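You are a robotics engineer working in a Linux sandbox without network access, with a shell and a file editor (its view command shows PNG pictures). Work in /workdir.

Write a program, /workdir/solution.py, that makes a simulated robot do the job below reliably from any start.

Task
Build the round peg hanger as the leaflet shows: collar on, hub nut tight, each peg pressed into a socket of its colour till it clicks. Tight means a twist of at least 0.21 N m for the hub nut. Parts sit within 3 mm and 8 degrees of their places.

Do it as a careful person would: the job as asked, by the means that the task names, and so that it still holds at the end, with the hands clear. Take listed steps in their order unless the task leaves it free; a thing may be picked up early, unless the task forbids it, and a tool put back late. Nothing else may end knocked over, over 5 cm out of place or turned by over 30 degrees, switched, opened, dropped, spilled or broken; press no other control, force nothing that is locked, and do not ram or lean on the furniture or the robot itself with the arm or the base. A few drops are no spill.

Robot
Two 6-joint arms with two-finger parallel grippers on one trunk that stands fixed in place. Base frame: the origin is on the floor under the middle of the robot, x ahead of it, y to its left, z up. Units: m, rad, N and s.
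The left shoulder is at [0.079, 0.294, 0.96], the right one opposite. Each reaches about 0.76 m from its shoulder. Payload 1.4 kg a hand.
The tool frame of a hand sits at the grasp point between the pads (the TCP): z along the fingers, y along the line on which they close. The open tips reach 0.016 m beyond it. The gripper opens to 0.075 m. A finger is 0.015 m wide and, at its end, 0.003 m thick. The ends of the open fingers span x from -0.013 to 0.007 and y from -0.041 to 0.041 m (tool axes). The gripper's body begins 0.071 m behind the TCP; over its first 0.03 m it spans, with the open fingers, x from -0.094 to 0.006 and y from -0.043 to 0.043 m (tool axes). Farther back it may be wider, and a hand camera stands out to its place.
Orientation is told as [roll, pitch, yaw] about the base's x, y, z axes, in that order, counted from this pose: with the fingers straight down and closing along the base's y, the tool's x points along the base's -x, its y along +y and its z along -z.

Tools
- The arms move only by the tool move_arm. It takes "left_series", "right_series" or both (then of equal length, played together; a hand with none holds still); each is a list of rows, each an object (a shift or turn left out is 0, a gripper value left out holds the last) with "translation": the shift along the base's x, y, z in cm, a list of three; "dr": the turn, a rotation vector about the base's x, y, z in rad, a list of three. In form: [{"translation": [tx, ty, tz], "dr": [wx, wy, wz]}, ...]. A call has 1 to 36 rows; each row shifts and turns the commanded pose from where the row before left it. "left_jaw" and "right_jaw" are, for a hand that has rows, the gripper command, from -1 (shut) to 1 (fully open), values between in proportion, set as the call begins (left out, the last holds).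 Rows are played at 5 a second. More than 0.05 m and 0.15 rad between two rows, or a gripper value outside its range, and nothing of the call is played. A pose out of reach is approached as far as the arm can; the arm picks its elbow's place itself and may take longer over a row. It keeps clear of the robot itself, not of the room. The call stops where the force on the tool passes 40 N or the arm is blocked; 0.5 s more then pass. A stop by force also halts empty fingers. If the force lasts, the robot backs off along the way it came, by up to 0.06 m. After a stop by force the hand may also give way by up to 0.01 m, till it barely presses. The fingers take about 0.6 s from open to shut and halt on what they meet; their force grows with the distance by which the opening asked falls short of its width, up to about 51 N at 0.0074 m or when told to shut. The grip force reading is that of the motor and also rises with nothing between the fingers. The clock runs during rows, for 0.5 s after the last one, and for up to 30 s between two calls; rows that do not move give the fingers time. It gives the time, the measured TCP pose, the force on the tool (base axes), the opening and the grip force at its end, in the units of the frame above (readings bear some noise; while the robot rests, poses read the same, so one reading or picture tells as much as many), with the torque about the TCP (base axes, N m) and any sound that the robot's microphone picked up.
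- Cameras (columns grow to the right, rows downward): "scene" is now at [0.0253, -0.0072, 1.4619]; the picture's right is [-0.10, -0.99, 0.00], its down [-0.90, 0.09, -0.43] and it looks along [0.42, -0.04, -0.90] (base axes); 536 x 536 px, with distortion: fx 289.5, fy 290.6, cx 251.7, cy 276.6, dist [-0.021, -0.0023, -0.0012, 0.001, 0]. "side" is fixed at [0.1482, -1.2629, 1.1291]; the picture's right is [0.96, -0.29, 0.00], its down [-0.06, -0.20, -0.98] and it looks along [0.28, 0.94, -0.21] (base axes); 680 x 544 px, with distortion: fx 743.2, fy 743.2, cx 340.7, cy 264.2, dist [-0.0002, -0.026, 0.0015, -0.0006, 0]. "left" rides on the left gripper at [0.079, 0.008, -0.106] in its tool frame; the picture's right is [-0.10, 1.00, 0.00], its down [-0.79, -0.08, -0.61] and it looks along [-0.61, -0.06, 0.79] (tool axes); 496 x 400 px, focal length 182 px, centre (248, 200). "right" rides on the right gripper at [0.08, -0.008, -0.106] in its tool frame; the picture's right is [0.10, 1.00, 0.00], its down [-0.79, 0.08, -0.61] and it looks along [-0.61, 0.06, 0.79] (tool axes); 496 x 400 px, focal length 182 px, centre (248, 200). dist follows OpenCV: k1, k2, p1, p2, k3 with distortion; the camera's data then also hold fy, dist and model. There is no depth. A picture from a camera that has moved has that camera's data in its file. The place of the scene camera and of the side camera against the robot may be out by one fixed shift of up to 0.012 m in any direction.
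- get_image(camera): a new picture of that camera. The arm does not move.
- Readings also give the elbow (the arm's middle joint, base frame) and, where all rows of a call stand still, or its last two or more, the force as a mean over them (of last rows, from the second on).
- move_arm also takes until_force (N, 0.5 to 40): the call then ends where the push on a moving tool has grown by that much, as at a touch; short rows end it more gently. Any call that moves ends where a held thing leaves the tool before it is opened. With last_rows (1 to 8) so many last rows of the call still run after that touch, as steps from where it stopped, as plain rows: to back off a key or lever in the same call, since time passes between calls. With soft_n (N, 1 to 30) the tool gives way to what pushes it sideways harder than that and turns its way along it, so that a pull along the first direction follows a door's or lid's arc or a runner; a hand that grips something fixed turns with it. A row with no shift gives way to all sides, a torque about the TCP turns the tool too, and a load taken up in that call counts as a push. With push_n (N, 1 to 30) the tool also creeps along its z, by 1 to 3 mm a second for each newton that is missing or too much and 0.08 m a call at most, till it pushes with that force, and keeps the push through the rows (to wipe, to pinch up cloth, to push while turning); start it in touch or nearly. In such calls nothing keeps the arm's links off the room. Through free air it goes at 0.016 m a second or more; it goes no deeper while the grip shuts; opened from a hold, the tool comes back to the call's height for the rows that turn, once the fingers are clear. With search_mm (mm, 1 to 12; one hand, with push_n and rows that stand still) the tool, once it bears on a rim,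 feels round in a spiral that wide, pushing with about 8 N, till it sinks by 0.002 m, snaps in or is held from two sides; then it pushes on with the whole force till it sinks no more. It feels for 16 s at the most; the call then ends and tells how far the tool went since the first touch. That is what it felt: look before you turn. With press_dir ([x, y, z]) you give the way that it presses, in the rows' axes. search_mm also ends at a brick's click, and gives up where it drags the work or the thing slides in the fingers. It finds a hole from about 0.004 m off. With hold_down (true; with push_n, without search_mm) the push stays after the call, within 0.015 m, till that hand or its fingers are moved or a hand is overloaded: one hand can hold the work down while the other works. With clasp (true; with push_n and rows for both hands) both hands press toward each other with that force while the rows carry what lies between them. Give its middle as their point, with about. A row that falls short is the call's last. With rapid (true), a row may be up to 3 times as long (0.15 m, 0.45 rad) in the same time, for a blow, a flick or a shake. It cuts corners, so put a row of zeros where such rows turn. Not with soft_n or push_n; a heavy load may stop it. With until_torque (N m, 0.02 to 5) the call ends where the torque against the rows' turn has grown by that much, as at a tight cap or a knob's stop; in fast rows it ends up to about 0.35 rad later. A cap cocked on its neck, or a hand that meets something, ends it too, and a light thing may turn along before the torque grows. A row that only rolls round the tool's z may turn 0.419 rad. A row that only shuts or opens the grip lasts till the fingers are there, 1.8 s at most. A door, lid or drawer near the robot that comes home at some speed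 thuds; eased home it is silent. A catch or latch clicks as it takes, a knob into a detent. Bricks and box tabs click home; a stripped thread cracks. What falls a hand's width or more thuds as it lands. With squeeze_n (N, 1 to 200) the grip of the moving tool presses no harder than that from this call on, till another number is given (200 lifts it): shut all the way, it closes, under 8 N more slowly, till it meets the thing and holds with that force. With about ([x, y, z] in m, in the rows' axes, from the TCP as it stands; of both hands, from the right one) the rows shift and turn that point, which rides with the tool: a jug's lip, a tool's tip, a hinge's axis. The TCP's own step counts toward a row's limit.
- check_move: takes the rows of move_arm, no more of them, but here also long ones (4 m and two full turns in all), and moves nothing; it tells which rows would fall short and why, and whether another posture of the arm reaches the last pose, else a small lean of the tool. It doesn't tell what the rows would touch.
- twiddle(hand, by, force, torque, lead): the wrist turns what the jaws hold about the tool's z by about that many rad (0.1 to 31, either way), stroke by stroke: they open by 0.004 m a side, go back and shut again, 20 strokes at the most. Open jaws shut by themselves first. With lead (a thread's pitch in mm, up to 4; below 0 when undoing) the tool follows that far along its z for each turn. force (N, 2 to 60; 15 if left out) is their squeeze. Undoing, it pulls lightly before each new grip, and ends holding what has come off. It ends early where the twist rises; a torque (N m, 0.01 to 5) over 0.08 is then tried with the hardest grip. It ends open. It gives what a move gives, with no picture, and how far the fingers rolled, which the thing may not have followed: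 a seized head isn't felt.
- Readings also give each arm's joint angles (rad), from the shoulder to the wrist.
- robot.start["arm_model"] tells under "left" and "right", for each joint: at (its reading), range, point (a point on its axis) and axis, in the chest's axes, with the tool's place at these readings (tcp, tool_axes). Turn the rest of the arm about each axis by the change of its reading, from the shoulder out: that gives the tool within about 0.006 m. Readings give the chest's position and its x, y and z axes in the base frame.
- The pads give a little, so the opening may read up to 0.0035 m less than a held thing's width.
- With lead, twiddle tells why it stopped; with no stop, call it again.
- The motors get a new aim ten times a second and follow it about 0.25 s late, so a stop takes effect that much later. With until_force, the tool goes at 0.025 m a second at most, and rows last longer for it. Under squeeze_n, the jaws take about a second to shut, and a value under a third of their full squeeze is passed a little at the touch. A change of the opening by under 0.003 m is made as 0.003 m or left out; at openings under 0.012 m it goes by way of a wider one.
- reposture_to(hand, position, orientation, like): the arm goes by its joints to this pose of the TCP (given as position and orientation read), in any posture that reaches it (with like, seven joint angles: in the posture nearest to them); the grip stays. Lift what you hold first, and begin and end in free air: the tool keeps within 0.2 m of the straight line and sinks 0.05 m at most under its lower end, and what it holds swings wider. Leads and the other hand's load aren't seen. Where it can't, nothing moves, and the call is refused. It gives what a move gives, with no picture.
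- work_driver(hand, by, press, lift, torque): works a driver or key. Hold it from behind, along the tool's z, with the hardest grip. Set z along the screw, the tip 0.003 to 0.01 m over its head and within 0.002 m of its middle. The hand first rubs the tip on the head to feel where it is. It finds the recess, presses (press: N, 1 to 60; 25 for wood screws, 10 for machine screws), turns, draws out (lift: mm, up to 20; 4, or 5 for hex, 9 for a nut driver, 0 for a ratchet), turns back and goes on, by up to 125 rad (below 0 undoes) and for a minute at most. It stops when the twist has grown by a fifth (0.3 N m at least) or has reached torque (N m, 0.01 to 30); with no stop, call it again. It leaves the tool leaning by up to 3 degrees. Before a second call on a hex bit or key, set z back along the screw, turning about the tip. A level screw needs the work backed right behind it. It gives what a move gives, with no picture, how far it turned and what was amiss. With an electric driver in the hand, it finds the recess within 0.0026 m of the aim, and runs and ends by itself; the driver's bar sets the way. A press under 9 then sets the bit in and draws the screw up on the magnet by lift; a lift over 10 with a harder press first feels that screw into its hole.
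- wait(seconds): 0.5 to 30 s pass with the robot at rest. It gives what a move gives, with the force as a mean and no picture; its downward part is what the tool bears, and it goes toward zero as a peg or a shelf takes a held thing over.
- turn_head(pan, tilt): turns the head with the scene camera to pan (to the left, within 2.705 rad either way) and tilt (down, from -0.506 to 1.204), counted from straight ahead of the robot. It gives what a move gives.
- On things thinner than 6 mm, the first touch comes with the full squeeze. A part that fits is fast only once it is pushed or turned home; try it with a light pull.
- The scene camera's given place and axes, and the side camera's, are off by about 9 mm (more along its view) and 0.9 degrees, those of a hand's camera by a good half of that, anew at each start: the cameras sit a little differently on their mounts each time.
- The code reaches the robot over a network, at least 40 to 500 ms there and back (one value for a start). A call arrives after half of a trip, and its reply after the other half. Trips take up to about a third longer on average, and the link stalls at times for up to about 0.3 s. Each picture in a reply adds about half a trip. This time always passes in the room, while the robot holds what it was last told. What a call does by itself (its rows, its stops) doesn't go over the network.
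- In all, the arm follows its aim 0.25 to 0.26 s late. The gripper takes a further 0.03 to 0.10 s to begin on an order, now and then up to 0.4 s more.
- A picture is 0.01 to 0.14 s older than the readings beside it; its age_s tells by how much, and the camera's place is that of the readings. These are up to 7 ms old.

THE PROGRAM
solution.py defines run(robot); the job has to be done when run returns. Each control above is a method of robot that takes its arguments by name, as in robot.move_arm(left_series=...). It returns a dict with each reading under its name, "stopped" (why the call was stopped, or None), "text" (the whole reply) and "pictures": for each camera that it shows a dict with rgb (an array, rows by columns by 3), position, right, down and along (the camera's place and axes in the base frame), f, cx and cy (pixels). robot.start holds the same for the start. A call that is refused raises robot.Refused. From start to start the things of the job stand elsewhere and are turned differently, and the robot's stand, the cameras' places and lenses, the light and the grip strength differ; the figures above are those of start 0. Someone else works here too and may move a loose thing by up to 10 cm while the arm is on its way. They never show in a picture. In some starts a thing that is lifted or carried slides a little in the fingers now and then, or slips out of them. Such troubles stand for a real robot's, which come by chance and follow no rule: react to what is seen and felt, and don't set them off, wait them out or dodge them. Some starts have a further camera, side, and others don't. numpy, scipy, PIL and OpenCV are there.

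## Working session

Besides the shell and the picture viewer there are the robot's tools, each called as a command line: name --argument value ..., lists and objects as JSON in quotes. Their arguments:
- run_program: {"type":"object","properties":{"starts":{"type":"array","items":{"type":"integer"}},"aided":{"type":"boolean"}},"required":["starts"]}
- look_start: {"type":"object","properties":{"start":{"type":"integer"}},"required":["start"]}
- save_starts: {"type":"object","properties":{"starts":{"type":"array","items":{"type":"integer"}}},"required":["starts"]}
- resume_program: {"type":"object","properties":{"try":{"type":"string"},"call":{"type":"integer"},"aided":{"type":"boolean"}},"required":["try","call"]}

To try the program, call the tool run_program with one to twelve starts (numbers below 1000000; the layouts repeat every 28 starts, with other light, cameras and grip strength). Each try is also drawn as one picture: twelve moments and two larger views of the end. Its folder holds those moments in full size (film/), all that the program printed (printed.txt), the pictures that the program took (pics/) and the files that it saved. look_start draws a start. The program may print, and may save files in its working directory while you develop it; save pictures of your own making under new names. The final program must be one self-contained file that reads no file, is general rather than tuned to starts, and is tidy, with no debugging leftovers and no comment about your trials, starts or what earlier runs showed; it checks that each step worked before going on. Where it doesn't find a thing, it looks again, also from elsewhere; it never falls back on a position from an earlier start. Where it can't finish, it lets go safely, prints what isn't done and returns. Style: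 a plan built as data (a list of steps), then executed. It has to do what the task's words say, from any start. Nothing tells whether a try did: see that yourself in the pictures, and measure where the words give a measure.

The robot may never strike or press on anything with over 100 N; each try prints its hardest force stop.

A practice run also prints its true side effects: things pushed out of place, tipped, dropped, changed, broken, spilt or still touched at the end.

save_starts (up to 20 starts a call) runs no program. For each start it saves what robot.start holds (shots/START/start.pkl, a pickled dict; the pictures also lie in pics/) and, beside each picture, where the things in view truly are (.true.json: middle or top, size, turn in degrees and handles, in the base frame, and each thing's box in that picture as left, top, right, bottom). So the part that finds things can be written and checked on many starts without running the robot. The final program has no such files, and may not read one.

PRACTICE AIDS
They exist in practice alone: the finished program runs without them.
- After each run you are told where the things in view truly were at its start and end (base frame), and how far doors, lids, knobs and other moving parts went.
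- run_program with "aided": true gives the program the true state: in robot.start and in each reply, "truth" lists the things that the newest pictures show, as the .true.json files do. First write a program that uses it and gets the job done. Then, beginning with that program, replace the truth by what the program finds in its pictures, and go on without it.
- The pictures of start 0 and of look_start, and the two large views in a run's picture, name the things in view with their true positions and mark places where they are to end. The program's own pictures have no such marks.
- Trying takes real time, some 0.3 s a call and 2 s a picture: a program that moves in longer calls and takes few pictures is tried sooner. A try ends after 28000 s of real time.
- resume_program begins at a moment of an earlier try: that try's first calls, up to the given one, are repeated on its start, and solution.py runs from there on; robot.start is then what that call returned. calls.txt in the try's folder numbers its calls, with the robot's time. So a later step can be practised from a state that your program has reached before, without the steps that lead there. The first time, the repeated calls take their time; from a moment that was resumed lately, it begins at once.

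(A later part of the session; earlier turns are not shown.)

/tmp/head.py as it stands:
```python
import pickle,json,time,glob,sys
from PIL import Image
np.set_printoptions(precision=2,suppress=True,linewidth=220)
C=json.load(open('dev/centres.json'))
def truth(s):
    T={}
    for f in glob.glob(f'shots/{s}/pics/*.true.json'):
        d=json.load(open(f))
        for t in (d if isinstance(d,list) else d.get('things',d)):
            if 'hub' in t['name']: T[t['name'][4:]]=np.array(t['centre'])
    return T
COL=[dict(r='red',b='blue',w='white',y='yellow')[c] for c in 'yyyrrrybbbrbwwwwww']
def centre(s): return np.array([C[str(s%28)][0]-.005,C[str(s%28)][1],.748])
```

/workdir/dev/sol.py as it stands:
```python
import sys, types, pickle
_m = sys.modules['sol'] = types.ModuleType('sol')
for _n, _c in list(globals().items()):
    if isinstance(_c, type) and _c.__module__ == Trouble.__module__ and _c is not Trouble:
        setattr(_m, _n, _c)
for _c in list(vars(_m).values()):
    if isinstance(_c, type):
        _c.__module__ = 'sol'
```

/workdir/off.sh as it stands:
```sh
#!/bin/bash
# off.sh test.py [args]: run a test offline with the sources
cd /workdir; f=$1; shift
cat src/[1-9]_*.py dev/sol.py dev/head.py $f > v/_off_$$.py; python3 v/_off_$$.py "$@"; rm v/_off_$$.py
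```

```bash
cd /workdir && cat runs/0*/notes.txt | grep -E "TROUBLE|stopped" | sed -E 's/^ *[0-9]+ +[0-9]+ //; s/[0-9.]+/N/g; s/(left|right)/H/g; s/(collar|nut|white|red|yellow|blue)/P/' | cut -c1-110 | sort | uniq -c | sort -rn | head -30; cat v/tr.py
```

```text
     74 TROUBLE no hand can bring the P part to its seat
     41 TROUBLE the H camera does not make out the work
     29 TROUBLE H hand out of reach, approached as far as the arm can
     20 TROUBLE the P part is no longer where it was
     20 TROUBLE the P part does not go in
     20 TROUBLE DROPPED at N
     17 reply move_arm {'heard': 'snap', 'stopped in row N (H hand)': 'the force on the tool passed its limit at N N (
     14 TROUBLE something keeps the H hand from its place
     10 TROUBLE stopped in row N (H hand): the force on the tool passed its limit at N N (the readings are from after 
      8 TROUBLE the fingers missed the P part
      8 TROUBLE the P part is nowhere to be seen
      7 reply move_arm {'stopped in row N (H hand)': 'the force on the tool passed its limit at N N (the readings are 
      6 TROUBLE no way in
      6 TROUBLE it found no way there; nothing moved
      4 TROUBLE stopped in row N (H hand): the held thing H the tool; the commanded pose is now the measuP one
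      2 reply move_arm {'stopped in row N (H hand)': 'the held thing H the tool; the commanded pose is now the measuP 
      1 reply move_arm {'stopped in row N (H hand)': "the arm was blocked (arm near the robot's body); the commanded p
      1 reply move_arm {'heard': 'thud, thud', 'stopped in row N (H hand)': 'the held thing H the tool; the commanded 
      1 reply move_arm {'heard': 'thud', 'stopped in row N (H hand)': 'the held thing H the tool; the commanded pose i
      1 TROUBLE the fingers missed the P
      1 TROUBLE the P part sticks half way
      1 TROUBLE the H arm has no room to press there
      1 TROUBLE stopped in row N (H hand): the arm was blocked (arm near the robot's body); the commanded pose is now 
# tr.py thr runs: truth against belief for held parts (mm, bench axes | true tilt/believed tilt); prints carries whose error passes thr
thr=float(sys.argv[1]); allE=[]
for r in sys.argv[2:]:
  for d in sorted(glob.glob(f'runs/{r}*')):
    D=load(d+'/log.pkl'); L=int(d.split('start')[1]); last={n:b for c,n,b in D['sights'] if n is not None}; cur=None; print('#',d); rows={}
    for n,b in last.items():
        if n not in D.get('truth',{}): continue
        s=pickle.loads(b); part=[p for p in s.work.parts if p.on is s.arm and s.arm is not None]
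        if not part or not s.sound(.5,.3): continue
        p=part[0]; sh=SHAPES[p.kind]; T=shift(centre(L))@inv(s.poses[0])@s.arm.mount@p.pose
        mid=apply(T,[0,0,(sh.top-STEM)/2 if isinstance(sh,Peg) else .008]); t=min(D['truth'][n],key=lambda t:norm(np.array(t['centre'])-mid)); e=(np.array(t['centre'])-mid)*1000
        if norm(e)>25: continue
        rows.setdefault((s.work.parts.index(p),p.kind),[]).append((n,*e,t['tilt'],np.degrees(lean(T))))
    for (k,kind),R in rows.items():
        R=np.array(R); i=min(1,len(R)-1); allE.append(R[i,1:])
        if max(norm(R[i,1:4]),abs(R[i,4]-R[i,5]))>thr: print(int(R[0,0]),kind[:3],*['(%.0f %.0f %.0f|%.0f/%.0f)'%tuple(R[j,1:]) for j in (0,1,2,3,5) if j<len(R)])
    del D
allE=np.array(allE); print(len(allE),'median',np.median(allE,0),'mad',1.48*np.median(np.abs(allE-np.median(allE,0)),0))
```

```bash
cd /workdir && for f in $(grep -l "held thing" runs/0*/notes.txt); do echo $f; grep -B3 "reply.*held thing" $f | cut -c1-150; done; ./off.sh v/tr.py 3.5 025 026
```

```text
runs/020_start129/notes.txt
512   813 off [1.7 2.7 4. ] lean [ 0.  -0.5]
514   814 look 0 [354 247] [376 380] jump [0.4 0.  0.2] wheel [ -19.8   -1.4 -172.9]
514   814 off [1.4 1.  3.9] lean [0.2 0.4]
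515   817 reply move_arm {'stopped in row 5 (right hand)': 'the held thing left the tool; the commanded pose is now the measured one'}
runs/024_start329/notes.txt
 80   219 nudge [  3.1   0.8 -11. ] -> [  3.1  -0.4 -11.8]
 81   220 nudge [  3.1  -0.4 -11.8] -> [  3.3  -1.9 -13.1]
 82   222 nudge [  3.3  -1.9 -13.1] -> [  2.8  -2.5 -15.8]
 83   223 reply move_arm {'heard': 'thud, thud', 'stopped in row 3 (right hand)': 'the held thing left the tool; the commanded pose is now the measure
runs/026_start226/notes.txt
412   759 off [ 1.3 -0.7  1.6] lean [-1.2 -1.1]
414   761 look 0 [321 469] [404 606] jump [-0.  -0.4  0.8] wheel [ -1.1  -1.3 -12. ]
414   761 off [ 1.  -0.3  0.2] lean [-1.3 -1.1]
416   766 reply move_arm {'stopped in row 15 (left hand)': 'the held thing left the tool; the commanded pose is now the measured one'}
runs/026_start441/notes.txt
388  1074 look 0 [222 597] [224 758] jump [ 1.  -1.6 -0.2] wheel [-0.6 -2.7 33.9]
388  1074 again fit 0.70 [ 0.8 -1.5  0. ]
388  1074 grip width 14.9 [ 0.1  0.7  0.5 -3.6 -1.2 -6.6]
390  1080 reply move_arm {'heard': 'thud', 'stopped in row 13 (right hand)': 'the held thing left the tool; the commanded pose is now the measured one
# runs/025_start168
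# runs/025_start172
# runs/025_start175
# runs/025_start191
497 red (-3 -1 -1|0/1) (-1 1 -5|1/1) (-1 1 -4|1/0) (-1 -0 -4|1/1) (-1 0 -4|1/0)
804 blu (-3 -2 1|0/1) (-3 -2 1|0/0) (0 -1 -0|0/0) (0 -1 -0|0/0)
# runs/025_start205
# runs/025_start210
# runs/025_start216
613 yel (-2 1 1|0/1) (-3 2 1|0/0) (-3 2 0|0/0) (-3 1 1|1/0) (-3 1 1|1/1)
# runs/025_start221
59 nut (0 1 -2|80/90) (-0 1 -1|80/90) (-0 0 0|2/1) (1 -0 -0|2/1) (1 -1 -1|1/1)
# runs/025_start385
# runs/025_start413
96 nut (1 3 -3|91/89) (-0 3 -3|92/90) (-1 1 -1|4/1) (0 -0 -1|3/0) (-1 -0 -1|3/1)
# runs/026_start203
# runs/026_start226
119 col (-1 1 -11|2/1) (-1 0 -10|2/1) (-0 1 -11|1/0) (-1 1 -10|1/0) (-1 1 -11|0/1)
308 red (0 -0 -20|1/0) (1 0 -20|1/1) (1 -0 -2|3/0) (1 0 -1|3/0) (1 0 -1|3/0)
# runs/026_start230
48 col (0 -1 -1|180/1) (-1 -1 -1|180/0) (-0 -1 -0|179/1) (-1 -1 0|180/0) (-0 -1 -0|180/0)
# runs/026_start236
177 red (-0 1 -14|2/1) (1 2 -16|2/0) (-1 2 -15|2/0) (1 4 -18|2/4) (-1 3 -17|4/4)
# runs/026_start239
52 col (0 0 2|180/0) (0 0 2|179/1) (-0 1 1|180/0) (0 0 2|180/0) (1 1 2|180/0)
# runs/026_start243
# runs/026_start441
177 whi (-1 -1 -23|0/1) (-2 -1 -22|1/0) (-2 -1 -22|2/1) (-3 -2 -22|3/1) (-4 -2 -23|5/2)
# runs/026_start469
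157 median [0.04 0.13 0.04 1.   0.45] mad [0.59 0.94 0.46 0.   0.35]
```

```bash
cd /workdir && ls && wc -l src/*.py && cat build.sh
```

```text
__pycache__
build.sh
dev
mont.py
n.sh
off.sh
pics
runs
shots
solution.py
src
src_021
src_022
src_025
st.py
start0
v
   159 src/1_geometry.py
   170 src/2_shapes.py
   288 src/3_vision.py
   284 src/4_work.py
   194 src/5_arm.py
   103 src/6_plan.py
   179 src/7_job.py
   419 src/8_job.py
    35 src/9_run.py
    77 src/debug.py
  1908 total
#!/bin/bash
# build.sh [extra files]: dev build;  build.sh final: the tidy file
cd /workdir
if [ "$1" = final ]; then cat src/[1-9]_*.py | grep -v '# DEV$' > solution.py
else cat src/[1-9]_*.py "$@" dev/sol.py src/debug.py > solution.py; fi
python3 -m py_compile solution.py && wc -l solution.py
```

```bash
cd /workdir && cat src/7_job.py src/9_run.py
```

```text
# ---------------------------------------------------------------- getting about and seeing

SAFE_Z, SAFE_RADIUS = 0.12, 0.25


class Station:
    """The robot at the work: moves its arms about and keeps the model of the work true to its pictures."""

    def __init__(self, robot):
        self.robot, self.work = robot, Work()
        self.arms = [Arm(robot, hand) for hand in SIDE]
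        self.active, self.aimed_at, self.sights, self.seen_from_head = None, None, [], None

    def held(self, arm):
        return next((part for part in self.work.parts if part.on is arm), None)

    def raised(self, arm, T):
        """Tool poses lifted till the hand and what it holds pass over everything on the bench."""
        part = self.held(arm)
        points = np.vstack([hand_points(arm.hand, arm.opening)] + ([apply(part.pose, part.shape.balls)] if part else []))
        lowest = apply(T, points)[..., 2].min(-1) - BALL
        return up(np.maximum(self.work.bench[2, 3] + SAFE_Z - lowest, 0)) @ T

    def way_out(self, arm, T):
        """The way from a tool pose to where the hand can swing freely: up, and if need be away from the arm's column."""
        T = self.raised(arm, T)
        out = (T[:3, 3] - arm_base(arm.hand)) * [1, 1, 0]
        return [T] + [shift(out * (SAFE_RADIUS / norm(out) - 1)) @ T] * int(norm(out) < SAFE_RADIUS - 0.01)

    def fly(self, arm, T, opening=None):
        """Up, across and down to a tool pose, with the other arm out of the way."""
        if self.active is not arm:
            self.park()
        self.active = arm
        if not arm.in_step:
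            self.rise(arm)
        out, back = [arm.tool()] + self.way_out(arm, arm.tool()), self.way_out(arm, T)[::-1] + [T]
        path = ([arm.line(A, B, 0.04) for A, B in zip(out, out[1:])] + [self.raised(arm, arm.line(out[-1], back[0], 0.04, straight=False))]
                + [arm.line(A, B, 0.03) for A, B in zip(back, back[1:])])
        arm.follow(np.vstack(path), opening)

    def rise(self, arm):
        arm.travel(self.way_out(arm, arm.tool()), step=0.02)
        if not arm.in_step:
            arm.jump(arm.tool())

    def rest_pose(self, arm):
        return shift(arm_base(arm.hand)) @ rz(0.85 * SIDE[arm.hand]) @ shift([0.28, 0, 0.02]) @ DOWN

    def park(self):
        if self.active:
            self.fly(self.active, self.rest_pose(self.active))
        self.active = None

    def glance(self, arm, part=None):
        """Takes a picture from a hand and lays the model over it; if that fits badly, it seeks the camera and the wheel anew."""
        view, fair = arm.view(), []
        for searches in range(3):
            sight = Sight(self.work, view, arm.mount @ inv(arm.tool()) @ self.work.bench, [part] if part else [], arm)
            sight.balance()
            if searches or not arm.checked:
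                sight.seek_camera()
                sight.balance()
            if searches > 1:
                sight.seek_wheel(0.12)
            sight.fit(WIDE_REACHES)
            jump = sight.tool()[:3, 3] - arm.tool()[:3, 3]
            note('look', searches, sight.found.astype(int), sight.sought.astype(int), 'jump', jump * 1000, 'wheel', untwist(sight.poses[1])[[0, 1, 5]] * 1000, *([untwist(inv(part.pose) @ sight.poses[2]) * 1000] if part else []))  # DEV
            keep(sight)  # DEV
            if sight.sound(0.55, 0.4) and norm(jump) < (0.03 if arm.checked and not sight.sound(0.7, 0.6) else 0.06):
                return sight
            fair += [sight] * (sight.sound(0.45, 0.25) and bool(norm(jump) < 0.012))
        if fair:
            return fair[0]
        raise Trouble('the %s camera does not make out the work' % arm.hand)

    def look(self, arm, part=None):
        """Corrects by a picture where a hand and the wheel are."""
        sight = self.glance(arm, part)
        arm.correct(sight.tool())
        self.work.wheel = sight.poses[1]
        return sight

    def look_from_above(self):
        """A picture from the head with the arms out of the way; it tells where the wheel is."""
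        self.park()
        for searches in range(2):
            view = View(self.robot.get_image(camera='scene')['pictures']['scene'])
            sight = Sight(self.work, view, self.seen_from_head)
            sight.balance()
            if searches:
                sight.seek_wheel(0.13)
            sight.fit((3, 2, 2, 2), wheel=0.005)
            note('head', sight.found.astype(int), sight.sought.astype(int), 'wheel', untwist(sight.poses[1])[[0, 1, 5]] * 1000)  # DEV
            keep(sight)  # DEV
            if sight.support(1) > 0.35:
                self.work.wheel = sight.poses[1]
                return sight
        raise Trouble('the wheel is not in sight')

    def look_toward(self, spot, distance, arms, earlier=()):
        """Looks at a spot of the bench from the pose that best shows it between the fingers."""
        yaw, tilt = grid(circle(24), np.radians(np.arange(-50, 51, 10))).T
        room, choices = Room(self.work), []
        for arm in arms:
            aimed = self.work.bench @ shift(spot) @ hold_at(0, yaw, tilt, distance * inv(arm.mount)[:3, 2])
            poses = self.raised(arm, aimed)
            cost = (room.cost(arm, poses, FULL_OPENING, rise=0) + room.view_cost((poses @ inv(arm.mount))[:, :3, 3], np.array(spot), earlier)
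                    + ((poses - aimed)[:, 2, 3] / 0.04) ** 2 + 0.5 * tilt ** 2 + 0.1 * arm.motors(poses)[0][:, 5] ** 2)
            choices.append((cost.min() + 0.5 * (arm is not self.active), arm, poses[cost.argmin()]))
        cost, arm, self.aimed_at = min(choices, key=lambda choice: choice[0])
        if cost == np.inf:
            raise Trouble('no hand can look there')
        self.fly(arm, self.aimed_at, FULL_OPENING)
        if not arm.checked:
            arm.find_mount()
        return self.look(arm)

    def survey(self):
        """Finds the work from the head, then checks each hand against it. An error that both hands share is the head's."""
        self.work = Work()
        for arm in self.arms:
            arm.jump(self.rest_pose(arm))
        for pan, tilt in ((0, 1.05), (-0.35, 0.95), (0.35, 0.95), (0, 0.75)):
            self.robot.turn_head(pan=pan, tilt=tilt)
            view = View(self.robot.get_image(camera='scene')['pictures']['scene'])
            sight = self.work.find_bench(view)
            keep(sight)  # DEV
            if min(sight.support(0), sight.support(1)) > 0.35:
                break
        else:
            raise Trouble('the wheel and its mat are not in sight')
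        seen = view.told @ sight.poses[0]
        self.work.bench = shift(seen[:3, 3]) @ rz(np.arctan2(seen[1, 0], seen[0, 0]))
        self.work.wheel, self.seen_from_head = sight.poses[1], sight.poses[0]
        self.work.read_racks(sight)
        note('bench', untwist(self.work.bench) * 1000, ''.join(p.kind[0] for p in self.work.parts))  # DEV
        self.sights = [sight] + [self.look_toward([0, 0.2 * SIDE[arm.hand], 0], 0.2, [arm]) for arm in self.arms[::-1]]
        shared = np.mean([arm.offset for arm in self.arms], axis=0)
        self.work.bench = shift(-shared) @ self.work.bench
        for arm in self.arms:
            arm.offset = arm.offset - shared

    def examine(self, part, spot):
        """Looks closely for a loose part at a spot or beside it, and then from another side."""
        def seen(sights, near):
            fit, pose = make_out(sights, part.shape, near)
            gap = Room(self.work, part).gaps(apply(self.work.bench @ pose, part.shape.balls))[0].min()
            return Guess(fit * ramp(gap, -0.006, -0.001), pose)
        for _ in range(2):
            sights = [self.look_toward(spot, 0.12, self.arms)]
            spots = [spot] + [other for other in likely_spots(sights, part.kind)[:2] if 0.015 < norm(other - spot) < 0.15]
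            guess = max((seen(sights, near) for near in spots), key=fit_of)
            spot, aimed = apply(guess.pose, part.shape.middle), spot
            note('find', part.kind, aimed[:2] * 1000, 'fit %.2f' % guess.fit, spot * 1000, 'axis', guess.pose[:3, 2] * 100)  # DEV
            if guess.fit < FAIR_FIT or norm(spot - aimed) < 0.04:
                break
        for _ in range(2 if guess.fit > POOR_FIT else 0):
            sights.append(self.look_toward(spot, 0.12, self.arms, sights))
            both = seen([sights[0], sights[-1]], spot)
            note('find', part.kind, aimed[:2] * 1000, 'fit %.2f' % both.fit, apply(both.pose, part.shape.middle) * 1000, 'axis', both.pose[:3, 2] * 100, 'two')  # DEV
            if both.fit > guess.fit - 0.2:
                return both
        return Guess(guess.fit - 0.25, guess.pose)

    def find(self, part):
        """Finds a loose part: by the latest pictures, else by new ones from the head and from all over the bench."""
        tried, best = [], Guess(0, None)
        for area in [None, 'all'] + list(grid([-0.08, 0.08], [0, 0.2, -0.2, 0.38, -0.38], [0])):
            if area is not None:
                self.sights = [self.look_from_above() if isinstance(area, str) else self.look_toward(area, 0.2, self.arms)]
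            fresh = [spot for spot in likely_spots(self.sights, part.kind) if all(norm(spot - old) > 0.02 for old in tried)]
            for spot in fresh[:2]:
                tried.append(spot)
                best = max(best, self.examine(part, spot), key=fit_of)
                if best.fit > FAIR_FIT + (part.kind != 'nut') * max(0.2 - 0.04 * len(tried), 0):
                    part.doubts = int(part.shape.leans(best.pose))
                    return part.put('bench', best.pose)
        raise Trouble('the %s part is nowhere to be seen' % part.kind)
PLAN = ([('finding the work', Job.survey, ()),
         ('collar on', Job.mount, ('collar', 1)),
         ('hub nut on', Job.mount, ('nut', 1)),
         ('hub nut tight', Job.tighten, ())]
        + [('%s peg %d' % (colour, count), Job.mount, (colour, count))
           for colour in COLOURS for count in range(1, 1 + sum(name == colour for name, _ in SOCKETS))]
        + [('hands clear', Job.park, ())])
ATTEMPTS = 6


def attempt(job, name, step, arguments):
    """Does a step, with a fresh start after each trouble. Tells whether it got done."""
    note('==', name)  # DEV
    for tries in range(ATTEMPTS):
        try:
            if tries:
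                job.recover()
            step(job, *arguments)
            return True
        except (Trouble, job.robot.Refused) as trouble:
            note('TROUBLE', trouble)  # DEV
            continue  # DEV
            print('%s: %s' % (name, trouble))
    return False


def run(robot):
    job = Job(robot)
    job = Exp(robot) if "Exp" in globals() else job  # DEV
    for number, entry in enumerate(PLAN):
        if not attempt(job, *entry):
            attempt(job, 'letting go', Job.give_up, ())
            print('Not done: ' + ', '.join(name for name, _, _ in PLAN[number:]))
            return
    print('The hanger is built.')
```

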